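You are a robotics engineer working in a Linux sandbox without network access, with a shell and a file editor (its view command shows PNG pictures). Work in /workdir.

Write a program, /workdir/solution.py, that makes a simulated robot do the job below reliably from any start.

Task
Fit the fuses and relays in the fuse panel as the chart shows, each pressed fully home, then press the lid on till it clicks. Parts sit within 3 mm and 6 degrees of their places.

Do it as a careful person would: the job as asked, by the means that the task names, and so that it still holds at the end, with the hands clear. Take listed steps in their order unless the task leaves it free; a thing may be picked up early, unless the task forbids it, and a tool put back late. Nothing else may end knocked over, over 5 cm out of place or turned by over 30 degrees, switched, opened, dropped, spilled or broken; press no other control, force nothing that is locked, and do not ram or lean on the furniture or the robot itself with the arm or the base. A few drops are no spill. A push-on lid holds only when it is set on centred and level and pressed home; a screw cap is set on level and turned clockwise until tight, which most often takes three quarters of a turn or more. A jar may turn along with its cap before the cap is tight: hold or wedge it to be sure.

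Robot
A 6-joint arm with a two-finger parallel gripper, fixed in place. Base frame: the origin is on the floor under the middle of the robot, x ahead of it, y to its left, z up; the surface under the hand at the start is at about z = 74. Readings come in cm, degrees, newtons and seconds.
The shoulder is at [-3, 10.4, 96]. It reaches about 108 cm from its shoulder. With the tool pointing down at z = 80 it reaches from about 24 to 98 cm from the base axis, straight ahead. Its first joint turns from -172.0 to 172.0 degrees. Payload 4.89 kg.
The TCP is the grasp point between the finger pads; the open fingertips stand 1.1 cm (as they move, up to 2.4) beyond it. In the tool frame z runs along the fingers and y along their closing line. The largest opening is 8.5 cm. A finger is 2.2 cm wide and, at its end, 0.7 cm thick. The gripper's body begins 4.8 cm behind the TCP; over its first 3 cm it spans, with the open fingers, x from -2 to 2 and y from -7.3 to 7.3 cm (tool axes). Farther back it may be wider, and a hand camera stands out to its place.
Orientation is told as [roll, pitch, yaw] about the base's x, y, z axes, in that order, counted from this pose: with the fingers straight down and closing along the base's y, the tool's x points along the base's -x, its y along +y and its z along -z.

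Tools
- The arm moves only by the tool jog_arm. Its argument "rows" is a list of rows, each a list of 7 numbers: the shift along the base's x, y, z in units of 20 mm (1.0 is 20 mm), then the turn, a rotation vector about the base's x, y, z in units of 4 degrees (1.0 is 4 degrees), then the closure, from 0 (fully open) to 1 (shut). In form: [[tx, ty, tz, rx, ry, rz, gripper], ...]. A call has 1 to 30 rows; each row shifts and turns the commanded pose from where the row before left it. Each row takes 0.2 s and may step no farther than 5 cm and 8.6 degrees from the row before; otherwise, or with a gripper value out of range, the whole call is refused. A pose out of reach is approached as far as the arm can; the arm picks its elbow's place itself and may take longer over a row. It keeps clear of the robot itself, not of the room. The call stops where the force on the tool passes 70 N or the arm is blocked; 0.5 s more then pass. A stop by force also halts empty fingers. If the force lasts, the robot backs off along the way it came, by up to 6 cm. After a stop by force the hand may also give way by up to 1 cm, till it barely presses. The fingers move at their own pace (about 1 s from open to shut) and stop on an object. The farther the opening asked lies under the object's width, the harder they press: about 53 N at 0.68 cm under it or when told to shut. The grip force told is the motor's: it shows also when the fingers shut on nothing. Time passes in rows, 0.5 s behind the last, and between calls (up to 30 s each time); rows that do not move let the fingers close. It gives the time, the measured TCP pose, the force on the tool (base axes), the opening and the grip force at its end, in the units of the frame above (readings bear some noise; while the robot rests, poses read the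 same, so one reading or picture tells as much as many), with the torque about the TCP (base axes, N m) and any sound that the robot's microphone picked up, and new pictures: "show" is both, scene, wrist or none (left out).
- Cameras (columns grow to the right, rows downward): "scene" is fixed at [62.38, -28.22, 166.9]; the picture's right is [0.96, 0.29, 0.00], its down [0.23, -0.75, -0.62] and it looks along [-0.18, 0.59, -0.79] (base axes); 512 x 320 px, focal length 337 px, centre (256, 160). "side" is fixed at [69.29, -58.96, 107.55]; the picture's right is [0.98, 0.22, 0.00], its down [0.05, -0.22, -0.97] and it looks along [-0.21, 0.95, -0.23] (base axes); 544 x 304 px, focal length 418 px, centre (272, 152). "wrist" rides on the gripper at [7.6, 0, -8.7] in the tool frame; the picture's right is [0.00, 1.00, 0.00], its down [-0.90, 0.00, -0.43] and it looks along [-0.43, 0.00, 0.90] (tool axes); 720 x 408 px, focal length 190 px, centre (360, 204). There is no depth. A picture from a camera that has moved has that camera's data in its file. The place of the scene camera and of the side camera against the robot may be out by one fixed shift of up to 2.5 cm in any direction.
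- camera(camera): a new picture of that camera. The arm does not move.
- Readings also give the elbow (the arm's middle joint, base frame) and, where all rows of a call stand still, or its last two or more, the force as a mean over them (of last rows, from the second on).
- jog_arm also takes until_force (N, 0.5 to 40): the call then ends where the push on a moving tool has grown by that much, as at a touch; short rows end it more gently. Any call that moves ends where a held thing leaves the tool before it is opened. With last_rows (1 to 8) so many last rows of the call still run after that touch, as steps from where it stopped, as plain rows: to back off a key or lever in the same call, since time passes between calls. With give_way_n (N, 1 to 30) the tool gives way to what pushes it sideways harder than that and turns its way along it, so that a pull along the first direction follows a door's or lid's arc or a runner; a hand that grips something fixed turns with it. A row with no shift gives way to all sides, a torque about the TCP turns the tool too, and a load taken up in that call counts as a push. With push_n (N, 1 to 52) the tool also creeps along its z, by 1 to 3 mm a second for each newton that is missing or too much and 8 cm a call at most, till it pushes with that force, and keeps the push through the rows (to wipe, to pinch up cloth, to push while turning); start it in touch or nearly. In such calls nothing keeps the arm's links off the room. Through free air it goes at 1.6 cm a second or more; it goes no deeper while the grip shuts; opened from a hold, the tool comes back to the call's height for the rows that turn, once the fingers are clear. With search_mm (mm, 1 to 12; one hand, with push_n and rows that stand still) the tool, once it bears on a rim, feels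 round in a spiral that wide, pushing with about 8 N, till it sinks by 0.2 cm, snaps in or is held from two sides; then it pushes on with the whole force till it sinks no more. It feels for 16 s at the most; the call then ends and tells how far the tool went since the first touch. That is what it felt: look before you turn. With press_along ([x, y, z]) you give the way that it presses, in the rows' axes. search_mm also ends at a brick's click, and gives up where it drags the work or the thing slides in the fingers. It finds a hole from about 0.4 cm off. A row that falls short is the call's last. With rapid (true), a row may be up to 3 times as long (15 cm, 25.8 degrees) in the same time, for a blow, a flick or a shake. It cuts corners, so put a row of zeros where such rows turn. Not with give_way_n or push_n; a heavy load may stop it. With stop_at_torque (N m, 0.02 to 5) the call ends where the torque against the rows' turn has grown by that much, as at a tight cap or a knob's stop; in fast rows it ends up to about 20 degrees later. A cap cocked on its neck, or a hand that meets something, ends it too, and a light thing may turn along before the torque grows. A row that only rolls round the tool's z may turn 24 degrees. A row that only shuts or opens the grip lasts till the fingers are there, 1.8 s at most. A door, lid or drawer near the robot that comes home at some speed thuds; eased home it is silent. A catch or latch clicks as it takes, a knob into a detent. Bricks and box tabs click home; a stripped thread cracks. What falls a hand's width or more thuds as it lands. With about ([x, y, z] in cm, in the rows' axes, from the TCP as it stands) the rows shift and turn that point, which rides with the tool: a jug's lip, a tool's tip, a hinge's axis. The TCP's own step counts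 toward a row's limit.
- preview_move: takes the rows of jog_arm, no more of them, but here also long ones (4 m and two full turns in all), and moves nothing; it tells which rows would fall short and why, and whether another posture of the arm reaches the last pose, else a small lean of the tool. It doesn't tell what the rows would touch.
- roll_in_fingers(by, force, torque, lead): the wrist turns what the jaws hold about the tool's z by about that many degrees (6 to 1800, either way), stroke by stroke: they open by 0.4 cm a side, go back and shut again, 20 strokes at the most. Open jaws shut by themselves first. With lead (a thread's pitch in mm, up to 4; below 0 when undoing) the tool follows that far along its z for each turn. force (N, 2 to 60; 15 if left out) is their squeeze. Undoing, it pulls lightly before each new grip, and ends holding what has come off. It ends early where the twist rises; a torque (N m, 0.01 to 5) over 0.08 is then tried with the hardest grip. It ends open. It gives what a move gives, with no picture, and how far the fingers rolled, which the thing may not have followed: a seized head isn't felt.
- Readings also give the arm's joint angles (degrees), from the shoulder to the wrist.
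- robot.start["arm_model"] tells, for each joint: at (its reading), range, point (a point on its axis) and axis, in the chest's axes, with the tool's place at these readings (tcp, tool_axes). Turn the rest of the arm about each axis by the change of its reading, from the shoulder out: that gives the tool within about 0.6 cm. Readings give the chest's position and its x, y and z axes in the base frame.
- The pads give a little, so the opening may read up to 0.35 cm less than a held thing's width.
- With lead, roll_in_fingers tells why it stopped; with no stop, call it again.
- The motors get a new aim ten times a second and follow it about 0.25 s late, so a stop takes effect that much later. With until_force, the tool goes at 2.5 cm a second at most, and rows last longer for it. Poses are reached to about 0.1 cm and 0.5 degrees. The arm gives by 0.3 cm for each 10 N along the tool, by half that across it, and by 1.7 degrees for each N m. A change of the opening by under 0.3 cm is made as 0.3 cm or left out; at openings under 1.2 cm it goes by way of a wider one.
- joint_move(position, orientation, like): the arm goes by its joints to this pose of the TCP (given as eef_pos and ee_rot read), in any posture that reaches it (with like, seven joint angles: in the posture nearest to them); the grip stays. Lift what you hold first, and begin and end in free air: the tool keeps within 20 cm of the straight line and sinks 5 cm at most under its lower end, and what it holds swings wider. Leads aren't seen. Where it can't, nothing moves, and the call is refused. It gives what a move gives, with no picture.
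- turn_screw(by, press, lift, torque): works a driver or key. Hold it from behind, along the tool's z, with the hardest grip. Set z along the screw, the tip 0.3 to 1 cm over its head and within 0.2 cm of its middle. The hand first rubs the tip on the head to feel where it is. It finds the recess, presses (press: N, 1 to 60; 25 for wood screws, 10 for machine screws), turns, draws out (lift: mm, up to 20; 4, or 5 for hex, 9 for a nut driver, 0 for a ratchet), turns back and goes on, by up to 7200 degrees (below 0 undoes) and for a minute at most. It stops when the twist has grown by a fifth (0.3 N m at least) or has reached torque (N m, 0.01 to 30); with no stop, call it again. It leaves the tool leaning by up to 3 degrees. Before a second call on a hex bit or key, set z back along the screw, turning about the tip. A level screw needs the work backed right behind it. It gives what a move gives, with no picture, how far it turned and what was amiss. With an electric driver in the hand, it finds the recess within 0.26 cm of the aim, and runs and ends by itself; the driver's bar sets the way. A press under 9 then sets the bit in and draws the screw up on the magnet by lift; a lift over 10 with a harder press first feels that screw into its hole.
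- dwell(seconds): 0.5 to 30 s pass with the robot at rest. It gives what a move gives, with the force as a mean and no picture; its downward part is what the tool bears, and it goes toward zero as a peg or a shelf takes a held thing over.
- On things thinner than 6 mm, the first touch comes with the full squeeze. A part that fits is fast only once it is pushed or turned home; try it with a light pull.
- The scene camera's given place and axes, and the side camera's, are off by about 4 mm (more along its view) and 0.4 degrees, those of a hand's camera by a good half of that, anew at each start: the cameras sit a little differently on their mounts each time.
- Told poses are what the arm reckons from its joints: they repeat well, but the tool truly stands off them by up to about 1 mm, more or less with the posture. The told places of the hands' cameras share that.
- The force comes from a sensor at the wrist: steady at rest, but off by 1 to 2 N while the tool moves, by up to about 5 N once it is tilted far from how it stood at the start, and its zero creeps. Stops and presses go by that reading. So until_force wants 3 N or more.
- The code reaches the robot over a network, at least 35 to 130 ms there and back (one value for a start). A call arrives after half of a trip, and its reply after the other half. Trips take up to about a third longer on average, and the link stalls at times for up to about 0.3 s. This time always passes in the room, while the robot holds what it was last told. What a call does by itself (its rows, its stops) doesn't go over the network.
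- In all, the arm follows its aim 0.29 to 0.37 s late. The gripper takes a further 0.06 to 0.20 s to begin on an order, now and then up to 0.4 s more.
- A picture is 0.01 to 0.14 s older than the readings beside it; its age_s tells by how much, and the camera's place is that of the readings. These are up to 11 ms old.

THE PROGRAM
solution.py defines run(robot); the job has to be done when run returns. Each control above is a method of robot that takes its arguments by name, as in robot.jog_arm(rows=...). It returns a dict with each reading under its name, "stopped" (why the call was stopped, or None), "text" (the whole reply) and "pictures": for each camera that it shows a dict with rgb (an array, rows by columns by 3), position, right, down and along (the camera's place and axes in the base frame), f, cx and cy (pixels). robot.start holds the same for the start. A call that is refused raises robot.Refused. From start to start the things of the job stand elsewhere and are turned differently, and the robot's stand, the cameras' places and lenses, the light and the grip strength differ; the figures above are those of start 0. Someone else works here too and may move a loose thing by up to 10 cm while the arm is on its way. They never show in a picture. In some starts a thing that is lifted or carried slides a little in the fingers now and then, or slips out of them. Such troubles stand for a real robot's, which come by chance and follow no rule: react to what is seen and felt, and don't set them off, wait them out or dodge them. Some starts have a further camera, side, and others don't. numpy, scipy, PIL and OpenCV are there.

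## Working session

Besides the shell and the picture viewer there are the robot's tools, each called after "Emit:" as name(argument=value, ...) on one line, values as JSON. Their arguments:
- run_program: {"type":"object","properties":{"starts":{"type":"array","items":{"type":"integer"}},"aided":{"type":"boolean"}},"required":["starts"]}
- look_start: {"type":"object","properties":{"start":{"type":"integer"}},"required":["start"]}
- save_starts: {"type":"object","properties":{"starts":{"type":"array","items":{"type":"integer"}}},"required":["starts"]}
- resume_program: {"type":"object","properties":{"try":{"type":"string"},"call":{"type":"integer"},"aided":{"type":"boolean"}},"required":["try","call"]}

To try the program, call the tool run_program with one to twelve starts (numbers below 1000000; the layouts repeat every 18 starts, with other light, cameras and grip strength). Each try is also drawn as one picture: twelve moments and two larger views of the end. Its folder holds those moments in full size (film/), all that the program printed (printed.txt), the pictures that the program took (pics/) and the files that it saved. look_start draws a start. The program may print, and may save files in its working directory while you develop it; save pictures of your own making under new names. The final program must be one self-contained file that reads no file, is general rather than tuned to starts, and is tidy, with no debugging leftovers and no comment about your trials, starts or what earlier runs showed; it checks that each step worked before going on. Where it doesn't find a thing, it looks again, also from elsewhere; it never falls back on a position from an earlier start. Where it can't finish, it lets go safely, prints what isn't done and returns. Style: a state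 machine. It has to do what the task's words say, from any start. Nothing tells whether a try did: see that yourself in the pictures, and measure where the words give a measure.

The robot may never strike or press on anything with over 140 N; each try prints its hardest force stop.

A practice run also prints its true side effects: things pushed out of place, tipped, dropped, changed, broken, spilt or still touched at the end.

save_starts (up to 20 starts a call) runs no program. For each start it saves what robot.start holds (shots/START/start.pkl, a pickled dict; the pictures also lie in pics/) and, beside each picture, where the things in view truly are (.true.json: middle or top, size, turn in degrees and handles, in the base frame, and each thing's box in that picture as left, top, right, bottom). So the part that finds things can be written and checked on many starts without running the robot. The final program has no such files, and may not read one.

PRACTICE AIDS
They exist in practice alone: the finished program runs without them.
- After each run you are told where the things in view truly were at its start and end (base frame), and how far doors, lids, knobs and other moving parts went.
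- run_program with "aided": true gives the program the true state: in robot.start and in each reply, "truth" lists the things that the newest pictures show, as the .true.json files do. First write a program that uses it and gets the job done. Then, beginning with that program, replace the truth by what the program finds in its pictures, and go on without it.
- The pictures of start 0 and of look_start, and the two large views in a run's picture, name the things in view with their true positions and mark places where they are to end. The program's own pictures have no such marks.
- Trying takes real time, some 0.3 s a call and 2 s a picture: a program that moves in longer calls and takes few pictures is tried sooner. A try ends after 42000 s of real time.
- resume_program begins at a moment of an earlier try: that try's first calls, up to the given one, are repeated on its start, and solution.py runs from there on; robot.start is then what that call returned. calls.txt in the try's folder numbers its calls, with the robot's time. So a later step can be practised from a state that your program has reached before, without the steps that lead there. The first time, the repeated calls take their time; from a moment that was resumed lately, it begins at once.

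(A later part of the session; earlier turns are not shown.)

```bash
cd /workdir && cat src/47_parts.py src/50_arm.py src/55_scene.py src/60_looking.py
```

```text
# ---------------------------------------------------------------------------------------------
# Finding the fuses and relays
# ---------------------------------------------------------------------------------------------

def resting_turns(shape):
    """The ways that a part may lie, lean or stand."""
    leans = [np.eye(4)] + [turn(axis, angle) for axis in (X, Y) for angle in (-22, 22)]
    lying = [yaw @ lean @ turn(X, 90) for yaw in yaws(0, 360, 15) for lean in leans]
    if shape is FUSE:
        upright = [np.eye(4), turn(X, 180), turn(Y, 90), turn(Y, -90)]
        return lying + [yaw @ way for yaw in yaws(0, 180, 15) for way in upright]
    upright = leans + [turn(X, 180)] + [turn((1, y, 0), angle) for y in (-1, 1) for angle in (-32, 32)]
    return lying + [yaw @ way for yaw in yaws(0, 90, 15) for way in upright]


RESTING_TURNS = {shape: resting_turns(shape) for shape in (FUSE, RELAY)}


def colour_spots(shape, colour, views, middle, screens, reach=70, step=0.4):
    """Places on the table where the views show a patch of this colour, the clearest first."""
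    steps = np.arange(-reach, reach, step)
    places = middle + np.stack(np.meshgrid(steps, steps, [0.7 * shape.size[1]]), -1)[:, :, 0]
    total = weight = 0
    if colour in HUES:
        screens = screens.above(places[0, 0, 2])
    for view in views:
        like, shows = view.evidence(colour, places, screens)
        inner, outer = ((round(size / step) | 1,) * 2 for size in (1.8, 7.5))
        patch = cv2.blur(like * shows, inner) - cv2.blur(like * shows, outer)
        trust = cv2.blur(shows, inner) ** 2 * np.linalg.norm(places - view.eye, axis=2) ** -3.0
        total, weight = total + patch * trust, weight + trust
    score = cv2.GaussianBlur(np.float32(total / (weight + 50 ** -3.0)), (0, 0), 0.4 / step)
    peaks = (score == cv2.dilate(score, np.ones((round(4 / step) | 1,) * 2, np.uint8))) & (score > 0.15)
    return places[peaks][np.argsort(-score[peaks])]


def silhouette_scores(shape, colour, views, turns, places, screens):
    """For each turn and place of a part's middle, how well its body and pins cover their colours."""
    spacing, scores = 0.28, 0
    disc = grid(np.zeros(3), 3.0, spacing)
    middle = places.mean(0)
    screens = screens.above(middle[2] + 0.4 * shape.size[1])
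    for view in views:
        sight = unit(middle - view.eye)
        first = unit(cross(sight, view.camera[:3, 0]))
        offsets = disc @ np.array([first, cross(sight, first), sight])
        body, pins = [], []
        for T in turns:
            solid = shape.blocks.at(shift(*middle) @ T @ shift(*-shape.middle))
            body.append(solid[:1].hide(view.eye, middle + offsets, 2))
            pins.append(solid[1:].hide(view.eye, middle + offsets, 2) & ~body[-1])
        like, shows = view.evidence(colour, places[:, None] + offsets, screens)
        metal, _ = view.evidence("white", places[:, None] + offsets, screens)
        if colour == "white":
            metal = 0.8 * metal
        scores += np.float32(body) @ ((like - 0.45) * shows).T + np.float32(pins) @ ((metal - 0.35) * shows).T
    return scores * spacing ** 2 / (0.55 * shape.size[0] * shape.size[2] * len(views))


def fit_part(shape, colour, views, spot, table, screens, reach=1.2, tries=30):
    """The pose of a part near this spot, and how sure that is (about 1 for a clear match)."""
    turns = RESTING_TURNS[shape]
    below = screens[[screens[k:k + 1].hide(spot + 30 * Z, spot[None])[0] for k in range(len(screens))]]
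    top = below.corners()[..., 2].max(initial=table) + shape.pin_length + shape.size[2] / 2 + 0.3
    heights = np.arange(table + shape.size[1] / 2, max(top, spot[2] + 0.5), 0.35)
    places = np.vstack([grid((spot[0], spot[1], z), reach, 0.3) for z in heights])
    scores = silhouette_scores(shape, colour, views, turns, places, screens)
    depths = np.array([-shape.solid.at(T @ shift(*-shape.middle)).corners()[..., 2].min() for T in turns])
    aloft = places[:, 2] - depths[:, None] - table
    scores -= 2 * np.maximum(-aloft - 0.15, 0) + 0.03 * abs(aloft)
    guesses, best = [], (None, -np.inf)
    for k in np.argsort(-scores.max(1)):
        T = shift(*places[scores[k].argmax()]) @ turns[k] @ shift(*-shape.middle)
        if all(shape.mismatch(T, other) > 20 for other in guesses):
            guesses.append(T)
            fit = fit_edges(shape, T, views, (0.4, 0.4, 0.3, 10, 10, 10), screens, reaches=(5, 3))
            best = max(best, (fit.pose, sureness(shape, colour, fit, views, screens)), key=lambda pair: pair[1])
            if len(guesses) >= (4 if best[1] > 0.7 else tries):
                break
    return settle(shape, colour, *best, views, table, screens)


def settle(shape, colour, T, sure, views, table, screens):
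    """The part's pose set square on a face (and on the table), if the views allow that."""
    up = np.round(T[2, :3])
    if abs(up).sum() != 1 or angle_between(T[:3, :3] @ up, Z) > 7:
        return T, sure
    middle, tilt = apply(T, shape.middle), T[:3, :3] @ up
    square = shift(*middle) @ turn(cross(tilt, Z), angle_between(tilt, Z)) @ shift(*-middle) @ T
    aloft = lowest(shape.solid.at(square)) - table
    if abs(aloft) < 0.3:
        square = shift(z=-aloft) @ square
    spread = (0.3, 0.3, 0.01 if abs(aloft) < 0.3 else 0.2, 0.05, 0.05, 4)
    fit = fit_edges(shape, square, views, spread, screens, reaches=(3,))
    settled = sureness(shape, colour, fit, views, screens)
    return (fit.pose, settled) if settled > sure - 0.04 else (T, sure)


def sureness(shape, colour, fit, views, screens):
    """How well the edges and the colours in the views bear out a part's pose (about 1 at best)."""
    cover = silhouette_scores(shape, colour, views, [pose(fit.pose[:3, :3])],
                              apply(fit.pose, shape.middle)[None], screens)[0, 0]
    return 0.7 * fit.support() + 0.3 * min(cover, 1.5)


def best_views(views, spot, screens, count=3):
    """The nearest views that show all of a part at this spot."""
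    ring = spot + level_points((-1.2, 0, 1.2), (-1.2, 0, 1.2), 0.3)
    merit = [view.shows(ring, screens.above(spot[2] + 0.4), 12).mean() ** 2 / np.linalg.norm(view.eye - spot)
             for view in views]
    return [views[k] for k in np.argsort(merit)[::-1][:count] if merit[k] > 0.005]


def find_parts(shape, colour, views, middle, table, screens, count):
    """Up to count likely parts of one kind, as (pose, sureness), the surest first."""
    found = []
    for spot in colour_spots(shape, colour, views, middle, screens)[:count + 4]:
        near = best_views(views, spot, screens)
        if near:
            T, sure = fit_part(shape, colour, near, spot, table, screens, tries=10)
            found.append((T, sure))
    return sorted(found, key=lambda pair: -pair[1])


def keyed(T, views):
    """A relay's pose turned so that its head reads from -y, and how clear that is (over 0.3 is clear).

    The name fills the back half of the head; the front half has a blank strip and a thin line.
    """
    ink = 0
    steps = np.linspace(-1.1, 1.1, 23)
    for view in views:
        face = apply(T, np.stack(np.meshgrid(steps, steps, [RELAY.size[2]]), -1)[:, :, 0])
        facing = unit(view.eye - face[11, 11]) @ T[:3, 2]
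        if facing > 0.5 and view.shows(face).all():
            colours = view.sample(view.rgb, view.project(face))
            plain = np.median(np.vstack([colours[0], colours[-1], colours[:, 0], colours[:, -1]]), 0)
            ink = ink + facing * np.linalg.norm(colours - plain, axis=2)
    if np.isscalar(ink):
        return T, 0.0
    rows = [np.rot90(ink, k)[:, 3:-3].mean(1) for k in range(4)]
    scores = [(row[13:18].mean() - row[7:11].mean()) / (ink.mean() + 1) for row in rows]
    return T @ RELAY.alike[np.argmax(scores)], max(scores) - sorted(scores)[-2]

# ---------------------------------------------------------------------------------------------
# The arm
# ---------------------------------------------------------------------------------------------

TRAVEL_HEIGHT = 9.0
LINK_RADIUS = 5.2


class Blocked(Exception):
    """A move found no free way, or was stopped before its end."""


def tool_pose(place, roll, pitch, yaw):
    axes = turn(Z, yaw) @ turn(Y, pitch) @ turn(X, roll)
    return pose(axes[:3, :3] * (-1, 1, -1), place)


def line(A, B, step=4.0):
    """Poses from A (left out) straight to B, one for each row of a move."""
    distance, angle = gap_between(A, B)
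    count = int(max(1, np.ceil(distance / step), np.ceil(angle / 7.5)))
    return [blend(A, B, (k + 1) / count) for k in range(count)]


class Kinematics:
    """The arm's geometry in closed form, with the elbow up and the wrist as at the start."""

    def __init__(self, start):
        model = start["arm_model"]
        points, axes = np.array(model["point"]), np.array(model["axis"])
        self.base = points[0] + start["chest position"]
        self.upper = np.linalg.norm(np.cross(points[3] - points[1], axes[1]))
        self.fore = np.linalg.norm(np.cross(points[4] - points[3], axes[1]))
        self.side = (points[5] - points[0]) @ axes[1]
        self.wrist = abs((points[6] - points[5]) @ axes[5])
        self.hand = (model["tcp"] - points[5]) @ axes[6]
        self.limits = np.array(model["range"])[[1, 3, 4, 6]] + (7, -7)

    def wrist_axes(self, place, along):
        """The wrist's centre and the axes of its first two joints, for a tool that points along."""
        centre = place - self.hand * along
        out = centre - self.base
        heading = np.arctan2(out[1], out[0]) - np.arcsin(min(1, self.side / np.hypot(*out[:2])))
        sideways = np.array([-np.sin(heading), np.cos(heading), 0])
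        return centre, sideways, unit(cross(along, sideways))

    def spin(self, T):
        """The angle of the last joint."""
        ahead = self.wrist_axes(T[:3, 3], T[:3, 2])[2]
        return bearing((-ahead @ T[:3, 0], ahead @ T[:3, 1]))

    def links(self, T):
        """Points along the forearm and the wrist, or None if the pose is out of reach."""
        centre, sideways, ahead = self.wrist_axes(T[:3, 3], T[:3, 2])
        bend = centre - self.wrist * ahead
        end = bend - self.side * sideways
        outward = cross(sideways, Z)
        out, up = (end - self.base) @ outward, end[2] - self.base[2]
        cosine = (out ** 2 + up ** 2 - self.upper ** 2 - self.fore ** 2) / (2 * self.upper * self.fore)
        if abs(cosine) > 0.975 or out < 12:
            return None
        elbow = np.arccos(cosine)
        shoulder = np.arctan2(out, up) - np.arctan2(self.fore * np.sin(elbow), self.upper + self.fore * cosine)
        pitch = np.arctan2(ahead[2], ahead @ outward)
        joints = np.r_[np.degrees([shoulder, elbow, shoulder + elbow + pitch]), self.spin(T)]
        if (joints < self.limits[:, 0]).any() or (joints > self.limits[:, 1]).any():
            return None
        joint = self.base + self.upper * (np.sin(shoulder) * outward + np.cos(shoulder) * Z)
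        spans = ((joint, end, 11), (end - 3 * sideways, bend, 5), (bend - 3 * ahead, centre, 5),
                 (centre - 3 * T[:3, 2], centre + 3 * T[:3, 2], 3))
        return np.vstack([np.linspace(a, b, count) for a, b, count in spans])

    def swing(self, A, B):
        """Poses from A (left out) to B round the base, with the last joint inside its range."""
        def stance(T):
            out = T[:3, 3] - self.base
            return np.r_[np.arctan2(out[1], out[0]), np.hypot(*out[:2]), out[2], T[:3, 2], self.spin(T)]

        def pose_of(values):
            heading, radius, height, *along, spin = values
            place, along = self.base + (radius * np.cos(heading), radius * np.sin(heading), height), unit(along)
            x = -turn(along, spin)[:3, :3] @ self.wrist_axes(place, along)[2]
            return pose(np.transpose([x, cross(along, x), along]), place)

        first, last = stance(A), stance(B)
        count = max(len(line(A, B)), int(abs(last[-1] - first[-1]) / 7.5))
        while True:
            poses = [pose_of(values) for values in np.linspace(first, last, count + 1)]
            distance, angle = np.max([gap_between(*pair) for pair in zip(poses, poses[1:])], axis=0)
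            if distance < 4.6 and angle < 8.2:
                return poses[1:]
            count += 1 + count // 8


class Arm:
    """Moves the hand along checked ways and keeps its latest readings."""

    def __init__(self, robot):
        self.robot = robot
        self.kinematics, self.lens = Kinematics(robot.start), Lens(robot.start)
        self.opening, self.load = FULL_GAP, Boxes()
        self.read(robot.start)

    def read(self, reply):
        self.pose = tool_pose(reply["eef_pos"], *reply["ee_rot"])
        self.gap, self.stopped, self.text = reply["finger_gap"], reply["stopped"], reply["text"]
        self.force = np.array(reply.get("mean force", reply["contact_force"]))

    def follow(self, poses, rest=2, **options):
        """Go through the poses, one to a row, then rest. False if the move was stopped."""
        closure = float(np.clip(1 - self.opening / FULL_GAP, 0, 1))
        poses = [self.pose] + poses + (poses[-1:] or [self.pose]) * rest
        rows = [np.r_[(B - A)[:3, 3] / 2, rotation_between(A, B) / 4, closure].tolist()
                for A, B in zip(poses, poses[1:])]
        for first in range(0, len(rows), 30):
            self.read(self.robot.jog_arm(rows=rows[first:first + 30], **options))
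            if self.stopped:
                return False
        return True

    def move(self, goal, step=4.0):
        if not self.follow(line(self.pose, goal, step)):
            raise Blocked(self.stopped)

    def feel(self, goal, step, force):
        """Go straight toward the goal until the push grows by this force. True at a touch."""
        return not self.follow(line(self.pose, goal, step), rest=0, until_force=force)

    def grip(self, opening):
        self.opening = opening
        self.follow([], rest=1)

    def picture(self):
        return View(self.lens, self.robot.camera(camera="wrist")["pictures"]["wrist"], self.gap)

    def room(self, T, body, obstacles):
        """How far the arm and this body on the tool keep from the obstacles (below 0 if too near)."""
        links = self.kinematics.links(T)
        if links is None:
            return -np.inf
        return min(obstacles.distance(links).min() - LINK_RADIUS, body.at(T).clearance(obstacles))

    def route(self, goal, body, obstacles, floor):
        """A free way to the goal: up, across at a safe height (drawn in if need be) and down."""
        def raised(T, height, inward=0):
            rise = max(0, floor + height - lowest(body.at(T)))
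            return shift(*(rise * Z - inward * unit((T[:3, 3] - self.kinematics.base) * (1, 1, 0)))) @ T

        def free(poses, need):
            return all(self.room(T, body, obstacles) > need for T in poses)

        at_start = min(0.3, self.room(self.pose, body, obstacles) - 0.3)
        at_goal = min(0.3, self.room(goal, body, obstacles) - 0.1)
        distance, angle = gap_between(self.pose, goal)
        if distance < 5 and angle < 20 and free(line(self.pose, goal, 1.0), min(at_start, at_goal)):
            return line(self.pose, goal, 2.0)
        over_start, over_goal = raised(self.pose, TRAVEL_HEIGHT - 2), raised(goal, TRAVEL_HEIGHT - 2)
        leaving, arriving = line(self.pose, over_start, 3.0), line(over_goal, goal, 2.0)
        if at_goal > -np.inf and free(arriving, at_goal):
            for inward, height in itertools.product((0, 4, 12, 24), TRAVEL_HEIGHT + np.array([0, 6, 14, 22])):
                A, B = raised(self.pose, height, inward), raised(goal, height, inward)
                up, across, down = line(over_start, A), self.kinematics.swing(A, B), line(B, over_goal)
                if free(across[1:-1], 0.8) and free(down, at_goal) and (at_start == -np.inf or free(up, at_start)):
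                    return leaving + up + across + [B] + down + arriving
        raise Blocked("no free way")

    def travel(self, goal, obstacles, floor, opening=None):
        """Go to the goal clear of the obstacles; floor is the table's height."""
        widest = self.gap if opening is None else max(self.gap, opening)
        way = self.route(goal, hand_boxes(widest) + finger_boxes(opening or self.gap) + self.load, obstacles, floor)
        self.opening = opening or self.opening
        if not self.follow(way):
            raise Blocked(self.stopped)
        distance, angle = gap_between(self.pose, goal)
        if distance > 0.6 or angle > 2:
            raise Blocked("the arm fell short")
        if opening and abs(self.gap - opening) > 0.3:
            self.grip(opening)

# ---------------------------------------------------------------------------------------------
# What is known of the scene
# ---------------------------------------------------------------------------------------------

TABLE_ABOUT = 74.0


@dataclass(eq=False)
class Part:
    shape: PartShape
    colour: str
    pose: np.ndarray
    sure: float
    socket: int = None
    tries: int = 0

    @property
    def name(self):
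        return f"{self.colour} {'fuse' if self.shape is FUSE else 'relay'}"

    @property
    def middle(self):
        return apply(self.pose, self.shape.middle)


class Scene:
    def __init__(self):
        self.table = TABLE_ABOUT
        self.panel = self.chart = self.lid = None
        self.parts = []
        self.wanted = [None] * len(SOCKETS)

    def seat(self, socket):
        """The pose of a part that is home in this socket."""
        _, x, y = SOCKETS[socket]
        return self.panel @ shift(x, y, SOCKET_FLOOR)

    def open_sockets(self, colour=None):
        filled = [part.socket for part in self.parts]
        return [k for k, wanted in enumerate(self.wanted) if k not in filled and colour in (None, wanted)]

    def fixtures(self):
        boxes = PANEL.solid.at(self.panel)
        for rack, relative in RACKS_ON_PANEL.items():
            boxes += rack.solid.at(self.panel @ relative)
        if self.chart is not None:
            boxes += CHART.solid.at(self.chart, 0.8) + CHART_LEG.at(self.chart @ inverse(CHART_FACE), 0.8)
        return boxes

    def things(self, without=None):
        """Everything that stands on the table, but for one part or the lid."""
        boxes = self.fixtures()
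        if self.lid is not None and without is not LID:
            boxes += LID.solid.at(self.lid, 0.3)
        for part in self.parts:
            if part is not without:
                boxes += part.shape.solid.at(part.pose)
        return boxes

    def obstacles(self, without=None):
        return self.things(without) + Boxes.of((-200, 200, -200, 200, self.table - 50, self.table))

# ---------------------------------------------------------------------------------------------
# Choosing where to look from
# ---------------------------------------------------------------------------------------------

SIGHT = turn(Y, -14)[:3, :3] @ Z
VIEW_CHANGES = sorted(itertools.product(range(-180, 180, 20), (0, 12, 24, 36, 48), (0, 3, 6, 10, 16)),
                      key=lambda change: abs(change[0]) / 30 + change[1] / 16 + change[2] / 4)


def viewpoints(arm, scene, target, distance, yaw, pitch=0.0):
    """Free poses from which the hand camera sees the target, those most like the wish first."""
    obstacles, body = scene.obstacles(), hand_boxes(arm.gap) + arm.load
    tipping = cross(unit((target - arm.kinematics.base) * (1, 1, 0)), Z)
    for more_yaw, lean, farther in VIEW_CHANGES:
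        axes = (turn(tipping, lean) @ tool_pose(None, 0, pitch, yaw + more_yaw))[:3, :3]
        T = pose(axes, target - axes @ ((distance + farther) * SIGHT + arm.lens.mount[:3, 3]))
        if arm.room(T, body, obstacles) > 1.2:
            yield T


def look_from(arm, scene, poses):
    """A picture from the first of these poses that the arm gets to."""
    for T in itertools.islice(poses, 12):
        try:
            arm.travel(T, scene.obstacles(), scene.table)
            return arm.picture()
        except Blocked:
            continue
    raise Blocked("no place to look from")
```

```bash
cd /workdir && cat src/65_planning.py src/70_job.py
```

```text
# ---------------------------------------------------------------------------------------------
# Planning grasps and places
# ---------------------------------------------------------------------------------------------

FINGER_ROOM = 0.1
APPROACH = 3.5


@dataclass
class Grasp:
    """The tool's pose in a part's frame, the width between the pads and the opening before."""
    tool: np.ndarray
    width: float
    opening: float
    merit: float

    def way_in(self, T):
        """The direction from which the fingers come: downward, but along their pads."""
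        closing = (T @ self.tool)[:3, 1]
        return unit(closing[2] * closing - Z)


def pad_spans(shape, axis):
    """Where the pads close along this axis of a part: (width, points of the gripped face)."""
    low, high = np.array([-shape.size[0] / 2, -shape.size[1] / 2, 0]), shape.size * (0.5, 0.5, 1)
    if axis == 2:
        low[2] = -shape.pin_length
    lines = [np.arange(a + 0.05, b, 0.1) if k != axis else [(a + b) / 2] for k, (a, b) in enumerate(zip(low, high))]
    return high[axis] - low[axis], np.array(list(itertools.product(*lines)))


def grasps(part, arm, scene, axes, suits, skews=(0,)):
    """Ways to take a part between opposite faces, the best first.

    suits(tool) rates a tool pose in the part's frame for what is to follow (None if it will not do).
    """
    obstacles, near = scene.obstacles(part), scene.things(part)
    near = near[[near[k:k + 1].distance(part.middle)[0] < 12 for k in range(len(near))]]
    found = []
    for axis, skew in itertools.product(axes, skews):
        width, face = pad_spans(part.shape, axis)
        closing = np.eye(3)[axis]
        T = shift(*part.middle) @ turn(Z, skew) @ shift(*-part.middle) @ part.pose
        for angle, side in itertools.product(range(0, 360, 10), (1, -1)):
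            along = turn(closing, angle)[:3, :3] @ (-Z if axis != 2 else Y)
            frame = pose(np.transpose([cross(side * closing, along), side * closing, along]), face.mean(0))
            slant = angle_between(T[:3, :3] @ along, -Z)
            if slant > 62 or arm.kinematics.links(T @ frame @ shift(z=-tip_length(width))) is None:
                continue
            spread = width + abs(np.sin(np.radians(skew))) * 2.5
            grasp = place_pads(T, frame, apply(inverse(frame), face), spread, near, scene.table, suits)
            if grasp:
                grasp.tool, grasp.width = inverse(part.pose) @ T @ grasp.tool, width
                grasp.merit -= (0.3 * (slant / 45) ** 2 + abs(skew) / 40 + 0.5 * (axis == 2)
                                + min(gap_between(arm.pose, T @ frame)[1], 30) / 150
                                + abs(arm.kinematics.spin(T @ frame)) / 600)
                found.append(grasp)
    for grasp in sorted(found, key=lambda grasp: -grasp.merit):
        if has_room(arm, part.pose, grasp, obstacles):
            yield grasp


def place_pads(T, frame, face, width, near, table, suits):
    """The best offset, depth and opening for fingers that point along the frame's z at this face."""
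    best, down = None, -(T @ frame)[2, 2]
    reach = np.ptp(face[:, 0]) / 2 + 0.3
    for spare, offset in itertools.product((1.2, 0.75, 0.5), np.arange(-1.8, 1.81, 0.2)):
        if abs(offset) > reach:
            continue
        fingers = finger_boxes(width + spare)
        level = frame @ shift(offset, 0, -tip_length(width))
        deepest = (lowest((fingers + finger_boxes(width)).at(T @ level)) - table - FINGER_ROOM) / down
        under = face[abs(face[:, 0] - offset) < 1.1, 2]
        for depth in np.arange(min(deepest, face[:, 2].min() + 1.8), face[:, 2].min(), -0.12):
            area = 0.01 * np.count_nonzero(under < depth)
            merit = np.log(min(area, 3) + 1e-6) + 0.6 * spare - 0.05 * abs(offset)
            if area < 0.3 or (best and merit < best.merit):
                break
            tool = level @ shift(z=depth)
            bonus = suits(tool)
            if bonus is not None and fingers.at(T @ tool).clearance(near, 0.3) > FINGER_ROOM:
                if best is None or merit + bonus > best.merit:
                    best = Grasp(tool, width, width + spare, merit + bonus)
                break
    return best


def has_room(arm, T, grasp, obstacles, load=Boxes()):
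    """Whether the hand can come in to, or go down with, a part at this pose."""
    body, back = hand_boxes(grasp.opening), -grasp.way_in(T)
    return (all(arm.room(shift(*way * back) @ T @ grasp.tool, body, obstacles) > 0.5 * FINGER_ROOM
                for way in (0, 0.8, 2, APPROACH, APPROACH + 2))
            and load.at(T).clearance(obstacles[:-1]) > 0.3)


def suits_standing(shape):
    """Rates grasps with which a part can be stood on its pins, the camera above it."""
    fingers = finger_boxes(shape.size[0])[[0, 1, 4, 5]]
    floor = -0.25 if shape is FUSE else 0.4 - shape.pin_length

    def rate(tool):
        slant = angle_between(tool[:3, 2], -Z)
        if slant < 58 and tool[2, 0] > -0.2 and lowest(fingers.at(tool)) > floor:
            return -0.3 * (slant / 45) ** 2
    return rate


def suits_fitting(shape):
    """Rates grasps from the head's end that leave the part free to go into its socket."""
    def rate(tool):
        if tool[2, 2] < -0.999 and tool[2, 3] - tip_length(abs(tool[:3, 1]) @ shape.size) > 0.7:
            return -0.3 * np.hypot(*tool[:2, 3])
    return rate


def free_spots(arm, scene, part):
    """Places on the table in front of the panel, the roomiest and handiest first."""
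    spots = apply(scene.panel, level_points(np.arange(-32, 33, 2.0), np.arange(-25, -11, 2.0), 0))
    room = scene.things(part).distance(spots + 0.5 * Z)
    radius = np.linalg.norm((spots - arm.kinematics.base)[:, :2], axis=1)
    merit = np.minimum(room, 7) - abs(radius - 62) / 8 - np.linalg.norm(spots - part.middle, axis=1) / 60
    chosen = []
    for k in np.argsort(-merit):
        if room[k] > 3 and len(chosen) < 8 and all(np.linalg.norm(spots[k] - other) > 5 for other in chosen):
            chosen.append(spots[k])
    return chosen


def standing_places(arm, scene, part):
    """Poses in which a part stands on its pins: a fuse in the rack, a relay on the table."""
    if part.shape is FUSE:
        return [scene.panel @ RACKS_ON_PANEL[FUSE_RACK] @ shift(x, y, RACK_TOP + 0.35) @ way
                for x, y in RACK_SLOTS for way in FUSE.alike]
    return [shift(*spot + RELAY.pin_length * Z) @ turn(Z, bearing(spot - arm.kinematics.base) + yaw) @ way
            for spot in free_spots(arm, scene, part) for yaw in (0, 30, -30) for way in RELAY.alike]


def lying_places(arm, scene, part):
    """Poses in which a part lies in the open with its pins away from the robot."""
    return [shift(*spot + part.shape.size[1] / 2 * Z) @ turn(Z, bearing(spot - arm.kinematics.base) - 90 + yaw)
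            @ turn(X, 90) @ shift(*-part.shape.middle) @ way
            for spot in free_spots(arm, scene, part) for yaw in (0, 35, -35, 70, -70) for way in part.shape.alike]

# ---------------------------------------------------------------------------------------------
# The job, as a state machine: each state does one step, checks it and names the next state
# ---------------------------------------------------------------------------------------------

SURE = 0.55
SQUEEZE = 0.65


class Stuck(Exception):
    """The job cannot go on."""


class Job:
    def __init__(self, robot):
        self.arm, self.scene = Arm(robot), Scene()
        self.views = []
        self.part = self.grasp = self.purpose = None
        self.part_views = []

    def travel(self, goal, opening=None, without=None):
        self.arm.travel(goal, self.scene.obstacles(without), self.scene.table, opening)

    def look_at(self, target, distance, yaw, pitch=0.0):
        return look_from(self.arm, self.scene, viewpoints(self.arm, self.scene, target, distance, yaw, pitch))

    @property
    def front(self):
        """The hand's yaw at which the camera is toward the panel's front."""
        return bearing(self.scene.panel[:3, 1])

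    # Getting to know the scene

    def overview(self):
        """Find the panel, the chart and the lid from high above."""
        arm, scene = self.arm, self.scene
        foot = arm.kinematics.base * (1, 1, 0) + scene.table * Z
        for radius, pitch, headings in ((46, -14, (-10, 25, 60)), (58, -5, (45, 5, -35)), (36, 0, (-60, 15, 85))):
            for heading in sorted(headings, key=lambda h: abs(h - bearing(arm.pose[:3, 3] - foot))):
                place = foot + apply(turn(Z, heading), (radius, 0, 34))
                arm.travel(tool_pose(place, 0, pitch, heading), Boxes(), scene.table + 19)
                self.views.append(arm.picture())
            panel = find_panel(self.views[-3:], foot + apply(turn(Z, np.mean(headings)), (62, 0, 0)))
            chart = find_chart(self.views[-3:], panel.pose)
            if min(panel.support(), chart.support()) > 0.5:
                scene.panel, scene.chart = panel.pose, chart.pose
                lid = find_lid(self.views[-3:], apply(scene.panel, (-20, 5, 0)), 40, scene.fixtures())
                scene.lid = lid.pose if lid.support() > 0.5 else None
                return self.calibrate
        raise Stuck("the panel and its chart were not found")

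    def calibrate(self):
        """Look at the panel from all round, to place it and the hand camera exactly."""
        scene = self.scene
        looks = ((8, 90, -25), (4, 130, 0), (8, 0, 10), (0, 0, -25), (8, -90, -25), (-4, -90, 0), (-4, -150, 0))
        views = [self.look_at(apply(scene.panel, (x, 0, 4)), 19, self.front + yaw, pitch) for x, yaw, pitch in looks]
        scene.panel = calibrate(self.arm.lens, views, scene.panel, 1.0)
        scene.table = scene.panel[2, 3]
        self.views += views
        return self.read_chart

    def read_chart(self):
        scene = self.scene
        for x, y, distance, yaw in ((0, 14, 30, 0), (0, 18, 34, 0), (-8, 16, 28, 20), (8, 16, 28, -20)):
            view = self.look_at(apply(scene.chart, (x, y, 0)), distance, self.front + yaw, -35)
            fit = fit_edges(CHART, scene.chart, [view], (1, 1, 0.2, 0.3, 0.3, 3), reaches=(10, 5, 3))
            if fit.support() > 0.5:
                scene.chart = fit.pose
                scene.wanted = [old or new for old, new in zip(scene.wanted, read_chart(view, scene.chart))]
            if all(scene.wanted):
                return self.survey
        raise Stuck("the chart could not be read")

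    def survey(self):
        """Look over the table for the parts that the open sockets still lack."""
        scene = self.scene
        stations = [(x, 11) for x in (-36, -12, 12, 34)] + [(x, -17) for x in (34, 12, -12, -36)]
        self.views += [self.look_at(apply(scene.panel, (x, y, 0)), 28, self.front, 5) for x, y in stations]
        screens = scene.things()
        found = [Part(shape, colour, T, sure) for shape in COLOURS for colour in COLOURS[shape]
                 for T, sure in find_parts(shape, colour, self.views, scene.panel[:3, 3], scene.table, screens,
                                           len(scene.open_sockets(colour)))]
        for part in sorted(found, key=lambda part: np.linalg.norm(part.middle - scene.panel[:3, 3]) / 200 - part.sure):
            lacking = len(scene.open_sockets(part.colour)) > sum(p.colour == part.colour for p in scene.parts)
            if lacking and part.sure > 0.3 and all(np.linalg.norm(part.middle - p.middle) > 1.5 for p in scene.parts):
                scene.parts.append(part)
        return self.choose

    # Handling one part

    def choose(self):
        """Pick the next part: those beside the panel first, while the panel is still low."""
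        scene = self.scene
        loose = [part for part in scene.parts if part.socket is None and part.tries < 6]
        if not loose:
            return None
        self.part = min(loose, key=lambda part: (part.tries, PANEL.solid.at(scene.panel).distance(part.middle)[0]))
        return self.inspect

    def refit(self, views):
        """Fit the part anew in these views. True if it is clearly there."""
        part, scene = self.part, self.scene
        T, sure = fit_part(part.shape, part.colour, views, part.middle, scene.table, scene.things(part))
        if sure > SURE:
            part.pose, part.sure, self.part_views = T, sure, views
        return sure > SURE

    def inspect(self):
        """Look at the part closely."""
        self.arm.opening = FULL_GAP
        views = []
        for yaw in (-40, 40, 0):
            views.append(self.look_at(self.part.middle, 18, self.front + yaw, -12))
            if self.refit(views[-2:]):
                return self.take
        self.part.tries += 1
        return self.choose

    def plans(self):
        """What may be done with the part, as (next state, grasp), the most useful first."""
        arm, scene, part = self.arm, self.scene, self.part
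        if part.pose[2, 2] > 0.7:
            T, clear = keyed(part.pose, self.part_views) if part.shape is RELAY else (part.pose, 1)
            part.pose = T
            if clear > 0.3:
                seat = scene.seat(scene.open_sockets(part.colour)[0])
                for grasp in grasps(part, arm, scene, (1,) if part.shape is FUSE else (0, 1), suits_fitting(part.shape)):
                    if self.free_place(grasp, [seat @ way for way in part.shape.alike[:2 if part.shape is FUSE else 1]]) is not None:
                        yield self.insert, grasp
        for grasp in grasps(part, arm, scene, (0,) if part.shape is FUSE else (0, 1), suits_standing(part.shape)):
            if self.free_place(grasp, standing_places(arm, scene, part)) is not None:
                yield self.stand, grasp
        for axes, skews in (((0, 1, 2), (0,)), ((0, 1, 2), (-28, -15, 15, 28))):
            for grasp in grasps(part, arm, scene, axes, lambda tool: 0, skews):
                if self.free_place(grasp, lying_places(arm, scene, part)) is not None:
                    yield self.lay, grasp

    def free_place(self, grasp, places):
        """The first of these poses at which the hand can put the part down (None if there is none)."""
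        obstacles = self.scene.obstacles(self.part)
        letting_go = Grasp(grasp.tool, grasp.width, grasp.width + 0.7, 0)
        for T in places:
            hand = T @ grasp.tool
            if (hand[2, 2] < -0.45 and abs(self.arm.kinematics.spin(hand)) < 150
                    and has_room(self.arm, shift(z=0.1) @ T, letting_go, obstacles)):
                return T

    def take(self):
        """Hover over the part, look once more, then go down, grip and lift."""
        arm, part = self.arm, self.part
        for looks in range(4):
            self.purpose, grasp = next(self.plans(), (None, None))
            if grasp is None:
                part.tries += 1
                return self.choose
            goal, back = part.pose @ grasp.tool, -grasp.way_in(part.pose)
            distance, angle = gap_between(arm.pose, shift(*APPROACH * back) @ goal)
            self.travel(shift(*APPROACH * back) @ goal, grasp.opening)
            if looks and distance < 1.5 and angle < 15:
                break
            if not self.refit(self.part_views[-2:] + [arm.picture()]):
                part.tries += 1
                return self.inspect
        arm.move(shift(*1.2 * back) @ goal, 1.0)
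        if arm.feel(goal, 0.15, 4):
            short = (arm.pose - goal)[:3, 3] @ back
            arm.move(shift(*(0.2 if short < 0.3 else APPROACH) * back) @ arm.pose, 1.0)
            if short >= 0.3:
                part.tries += 1
                return self.inspect
        arm.grip(grasp.width - SQUEEZE)
        grasp.tool = inverse(part.pose) @ arm.pose
        self.grasp, arm.load = grasp, part.shape.solid.at(inverse(grasp.tool))
        arm.move(shift(*2 * back) @ arm.pose, 0.7)
        arm.move(shift(z=3) @ arm.pose, 1.5)
        if not self.holding():
            return self.lost
        return self.purpose

    def holding(self, view=None):
        """Whether the part is between the pads; where it is, its place there is measured anew."""
        arm, part, grasp = self.arm, self.part, self.grasp
        if not -0.45 < arm.gap - grasp.width < 0.35:
            return False
        view = view or arm.picture()
        guess = view.tool @ inverse(grasp.tool)
        guess = shift(*-view.tool[:3, 1] * apply(inverse(grasp.tool), part.shape.middle)[1] * (abs(grasp.tool[2, 1]) < 0.5)) @ guess
        fit = fit_edges(part.shape, guess, [view], (0.2, 0.08, 0.2, 2, 6, 2), axes=view.tool[:3, :3], reaches=(8, 4))
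        grasp.tool = inverse(fit.pose) @ view.tool
        arm.load = part.shape.solid.at(inverse(grasp.tool))
        return fit.support() > 0.35

    def lost(self):
        """The part is not in the hand as it should be."""
        self.arm.load = Boxes()
        self.arm.grip(FULL_GAP)
        self.part.tries += 1
        return self.inspect

    def let_go(self):
        arm = self.arm
        self.part.pose = arm.pose @ inverse(self.grasp.tool)
        arm.grip(self.grasp.width + 0.7)
        arm.load = Boxes()
        arm.move(shift(z=APPROACH) @ arm.pose, 1.0)

    def set_down(self, places):
        """Put the part on the table at the first of these places that is free."""
        arm = self.arm
        T = self.free_place(self.grasp, places)
        self.travel(shift(z=3) @ T @ self.grasp.tool, without=self.part)
        if not self.holding():
            return self.lost
        goal = T @ self.grasp.tool
        arm.move(shift(z=0.8) @ goal, 1.0)
        if arm.feel(shift(z=-0.2) @ goal, 0.1, 3):
            arm.move(shift(z=0.12) @ arm.pose)
        self.let_go()
        return self.inspect

    def lay(self):
        return self.set_down(lying_places(self.arm, self.scene, self.part))

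    def stand(self):
        arm, scene, part = self.arm, self.scene, self.part
        if part.shape is RELAY:
            return self.set_down(standing_places(arm, scene, part))
        T = self.free_place(self.grasp, standing_places(arm, scene, part))
        rack = scene.panel @ RACKS_ON_PANEL[FUSE_RACK]
        T = self.line_up(T, FUSE_RACK, rack, 1.5)
        if T is None:
            return self.lost
        touched = arm.feel(T @ self.grasp.tool, 0.08, 4)
        self.note("rack", touched, (arm.pose @ inverse(self.grasp.tool) - T)[:3, 3], arm.force)
        self.let_go()
        return self.inspect

    def line_up(self, T, fixture, at, height):
        """Hold the part this high over a pose on a fixture, both as one picture shows them."""
        arm = self.arm
        self.travel(shift(z=height + 1.5) @ T @ self.grasp.tool, without=self.part)
        seen = T
        for _ in range(3):
            arm.move(shift(z=height) @ seen @ self.grasp.tool, 1.0)
            view = arm.picture()
            if not self.holding(view):
                return None
            held = view.tool @ inverse(self.grasp.tool)
            fit = fit_edges(fixture, at, [view], (0.15, 0.15, 0.1, 0.1, 0.1, 0.3),
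                            self.scene.things(self.part)[len(self.scene.fixtures()):] + self.part.shape.solid.at(held), reaches=(3,))
            seen = fit.pose @ inverse(at) @ T
            off = apply(inverse(seen) @ held, (0, 0, -self.part.shape.pin_length))[:2]
            self.note("line up", off, rotation_between(seen, held), (seen - T)[:3, 3], fit.support())
            if abs(off).max() < 0.04:
                break
        return seen

    def insert(self):
        arm, scene, part = self.arm, self.scene, self.part
        socket = scene.open_sockets(part.colour)[0]
        T = self.free_place(self.grasp, [scene.seat(socket) @ way for way in part.shape.alike[:2 if part.shape is FUSE else 1]])
        T = self.line_up(T, PANEL, scene.panel, 2.1)
        if T is None:
            return self.lost
        arm.move(shift(z=1.9) @ T @ self.grasp.tool, 1.0)
        self.mark()
        for force in (4, 10, 20, 35):
            touched = arm.feel(shift(z=-1.5) @ T @ self.grasp.tool, 0.08, force)
            arm.follow([], rest=3)
            self.note("insert", force, touched, (arm.pose @ inverse(self.grasp.tool) - T)[:3, 3], arm.force, arm.text.split("\n")[-3:])
        arm.move(shift(z=arm.force[2] / 27) @ arm.pose)
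        self.let_go()
        part.socket, part.pose = socket, T
        return self.choose

    def note(self, *things):
        pass

    def mark(self):
        pass


def run(robot):
    job = Job(robot)
    state = job.overview
    while state:
        state = state()
```

```bash
cd /workdir && cat dev/tail_log.py dev/tail_run.py dev/opt.py dev/lib.py dev/st.py; ls dev runs
```

```text
import pickle, time
np.set_printoptions(precision=2, suppress=True, linewidth=160)
LOG = []
class Spy:
    def __init__(s, robot): s.r = robot; s.start = robot.start; s.Refused = robot.Refused; s.n = 0; s.last = robot.start; s.gap = robot.start['finger_gap']; s.pics = 0
    def __getattr__(s, name):
        def call(**k):
            o = getattr(s.r, name)(**k); s.n += 1; s.last = o; s.gap = o.get('finger_gap', s.gap)
            if 'wrist' in o['pictures']:
                s.pics += 1; LOG.append(dict(n=s.n, pic=s.pics, gap=s.gap, cam={k: v for k, v in o['pictures']['wrist'].items() if k != 'rgb'}, truth=o.get('truth'), tag=TAG[0]))
            return o
        return call
TAG = ['']

import os, io, sys, traceback
G = globals()
class Pk(pickle.Pickler):
    def persistent_id(s, o):
        if isinstance(o, (type, Shape)):
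            for k, v in G.items():
                if v is o and (isinstance(o, Shape) or o.__module__ == Shape.__module__): return k
        if isinstance(o, Spy): return 'ROBOT'
class Un(pickle.Unpickler):
    def persistent_load(s, k): return G[k]
View.__getstate__ = lambda v: dict(vars(v), rgb=v.rgb.astype(np.uint8), maps={})
View.__setstate__ = lambda v, d: vars(v).update(d, rgb=d['rgb'].astype(np.float32))
OUT = open('trace.txt', 'w')
def say(*a):
    print(*[round(float(x), 2) if isinstance(x, (float, np.floating)) else x for x in a], file=OUT, flush=True)
def snap(job, state, robot):
    keep = job.views
    if robot.n > 60: job.views = keep[-8:]
    with open(f'state_{robot.n}.pkl', 'wb') as f: Pk(f).dump((job, state))
    job.views = keep
def note(job, *a): say('   ', *a)
Job.note = note
def mark(job): say('   mark', job.arm.robot.n); snap(job, None, job.arm.robot)
Job.mark = mark
_follow = Arm.follow
def follow(arm, poses, rest=2, **k):
    r = _follow(arm, poses, rest, **k)
    extra = [l for l in arm.text.split('\n') if not l.startswith(('clock', 'eef_pos', 'ee_rot', 'contact_force', 'torque', 'finger_gap', 'grasp_force', 'joint angles', 'elbow', 'chest', 'mean force', 'truth', 'joints allow'))]
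    if any(extra): say('      call', arm.robot.n, ' | '.join(extra).replace('the force on the tool changed by as much as was asked','touch').replace('; the commanded pose now lies on the row\'s line, as far along as the tool got','')[:400], arm.force)
    return r
Arm.follow = follow
def run(robot):
    global ROBOT
    ROBOT = robot = Spy(robot); t0 = time.time(); job = None
    try:
        if 'arm_model' in robot.start and robot.start['clock'] < 0.1: job = Job(robot); state = job.overview
        else:
            job, state = Un(open(RESUME, 'rb')).load(); robot.n = int(RESUME.split('_')[-1][:-4])
            if 'eef_pos' in robot.start: job.arm.read(robot.start)
            state = resumed(job, state)
        while state and not STOP(job, robot):
            TAG[0] = state.__name__
            if state.__name__ in SNAP: snap(job, state, robot)
            p = job.part
            say(f'{robot.n} pic {robot.pics} t {robot.last.get("clock")} {state.__name__}', *([p.name, 'tries', p.tries, 'sure', p.sure, 'at', apply(inverse(job.scene.panel), p.middle), 'axis', p.pose[:3, 2]] if p and state.__name__ != 'choose' else []))
            state = STEP(job, state)
    except Exception:
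        say(traceback.format_exc()); print(traceback.format_exc()[-700:])
    finally:
        pickle.dump(dict(log=LOG, start=START(robot), res=dict(offset=job.arm.lens.offset, panel=job.scene.panel, chart=job.scene.chart, lid=job.scene.lid)), open('log.pkl', 'wb'))
        print('calls', robot.n, 'pics', robot.pics, 'wall', round(time.time() - t0), 'cpu', round(time.process_time()))
def START(robot): return robot.start if 'arm_model' in robot.start and 'wrist' in robot.start['pictures'] else pickle.load(open(os.path.dirname(RESUME) + '/log.pkl', 'rb'))['start']
def STEP(job, state): return state()
def resumed(job, state): return state
def STOP(job, robot): return False
SNAP = ('choose', 'inspect')
RESUME = ''
RESUME = '/workdir/runs/009_start0/state_165.pkl'
def resumed(job, state):
    arm, r = job.arm, job.arm.robot
    S = job.scene.seat(13)
    here = lambda: (inverse(S) @ arm.pose @ inverse(job.grasp.tool))[:3, 3]
    for off, push, mm in [((0, 0), 40, 3), ((.15, 0), 45, 3), ((.2, -.2), 45, 4), ((0, .15), 30, 2), ((-.3, .1), 50, 4)]:
        goal = S @ shift(*off, 0) @ job.grasp.tool
        arm.move(shift(z=1.9) @ goal, 1.0); arm.move(shift(z=1.3) @ goal, 0.5)
        a = here(); t = r.last['clock']
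        arm.follow([], rest=3, push_n=push, search_mm=mm)
        say('off', off, a, here(), arm.force, r.last['clock'] - t, arm.stopped, r.last['torque'], arm.gap)
        arm.follow([], rest=3); say('  rest', here(), arm.force)
        arm.follow(line(arm.pose, shift(z=3.5) @ arm.pose, 0.3))
        job.holding(); say('  in hand', job.grasp.tool[:3, 3], arm.gap)
    return None
import glob,pickle,json,time,sys,os
__name__='lib'
for _f in sorted(glob.glob('/workdir/src/*.py')): exec(compile(open(_f).read(),_f,'exec'))
np.set_printoptions(precision=2,suppress=True,linewidth=160)
def overlay(view,items,S=2,crop=None,pad=20):
    im=np.ascontiguousarray(view.rgb[...,::-1]).astype(np.uint8)
    pts=[]
    for shape,T,col in items:
        P=apply(T,shape.points); s=view.shows(P,shape.solid.at(T)); pts.append((view.project(P[s]),col))
    o=np.zeros(2,int)
    if crop is not None:
        if crop is True:
            A=np.vstack([p for p,_ in pts])
            if not len(A): return np.zeros((10,10,3),np.uint8)
            lo,hi=A.min(0)-pad,A.max(0)+pad
        else: c=view.project(crop); lo,hi=c-pad,c+pad
        o=np.clip(lo,0,view.size-2).astype(int); e=np.maximum(np.clip(hi,0,view.size).astype(int),o+2); im=im[o[1]:e[1],o[0]:e[0]]
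    im=cv2.resize(im,None,fx=S,fy=S,interpolation=cv2.INTER_CUBIC)
    for p,col in pts:
        for q in (p-o)*S: cv2.circle(im,(int(q[0]),int(q[1])),1 if S>=3 else 0,col,-1)
    return im
def label(im,t):
    im=np.ascontiguousarray(im); cv2.putText(im,t,(2,12),0,0.42,(0,0,0),3); cv2.putText(im,t,(2,12),0,0.42,(255,255,255),1); return im
def sheet(ims,name='/workdir/v/a.png',W=1500):
    rows=[];row=[];w=0
    for im in ims:
        im=im[:,:W]
        if w+im.shape[1]>W and row: rows.append(row);row=[];w=0
        row.append(im);w+=im.shape[1]+2
    rows.append(row)
    H=sum(max(i.shape[0] for i in r)+2 for r in rows); out=np.full((H,W+4,3),255,np.uint8);y=0
    for r in rows:
        x=0
        for i in r: out[y:y+i.shape[0],x:x+i.shape[1]]=i;x+=i.shape[1]+2
        y+=max(i.shape[0] for i in r)+2
    cv2.imwrite(name,out)
def xyyaw(T): return np.r_[T[:3,3],bearing(T[:3,0])]
from PIL import Image
def load_run(folder):
    d=pickle.load(open(f'{folder}/log.pkl','rb')); lens=Lens(d['start']); lens.offset=d['res'].get('offset',np.eye(4))
    files=sorted(glob.glob(f'{folder}/pics/*_wrist.png')); files=files[len(files)-len(d['log']):]
    views=[]
    for e,f in zip(d['log'],files):
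        v=View(lens,dict(e['cam'],rgb=np.array(Image.open(f))),e['gap']); v.tag=e['tag']; v.truth=e['truth']; v.n=e['n']; views.append(v)
    return d,lens,views
def true_pose(t):
    sh=FUSE if 'fuse' in t['name'] else RELAY
    return sh,shift(*t['centre'])@turn(Z,t['yaw']-(90 if sh is RELAY else 0))@turn(X,t['tilt'])@shift(z=-(sh.size[2]-sh.pin_length)/2)
from lib import *
import lib
class Spy: pass
class Un(pickle.Unpickler):
    def persistent_load(s,k): return None if k=='ROBOT' else getattr(lib,k)
lib.View.__setstate__=lambda v,d: vars(v).update(d,rgb=d['rgb'].astype(np.float32))
lib.Job.note=lambda j,*a: print('  ',*a)
def state(run,n):
    f=glob.glob(f'/workdir/runs/{run}*/state_{n}.pkl')[0]
    return Un(open(f,'rb')).load()[0]
dev:
base.py
data.py
ex1.py
ex2.py
ex3.py
ex4.py
g_chart.py
g_panel.py
g_parts.py
g_parts2.py
g_rest.py
geo.py
lib.py
opt.py
panel.pkl
rough.pkl
scenes.pkl
st.py
t_find.py
t_hand.py
t_parts.py
t_plan.py
t_survey.py
tail_log.py
tail_run.py
tri.py
truth.py
up.py

runs:
002_start7
003_start0
004_start0
005_start0
006_start0
006_start8
007_start10
007_start11
007_start14
007_start2
007_start4
007_start6
008_start0
009_start0
010_start0
011_start0
```

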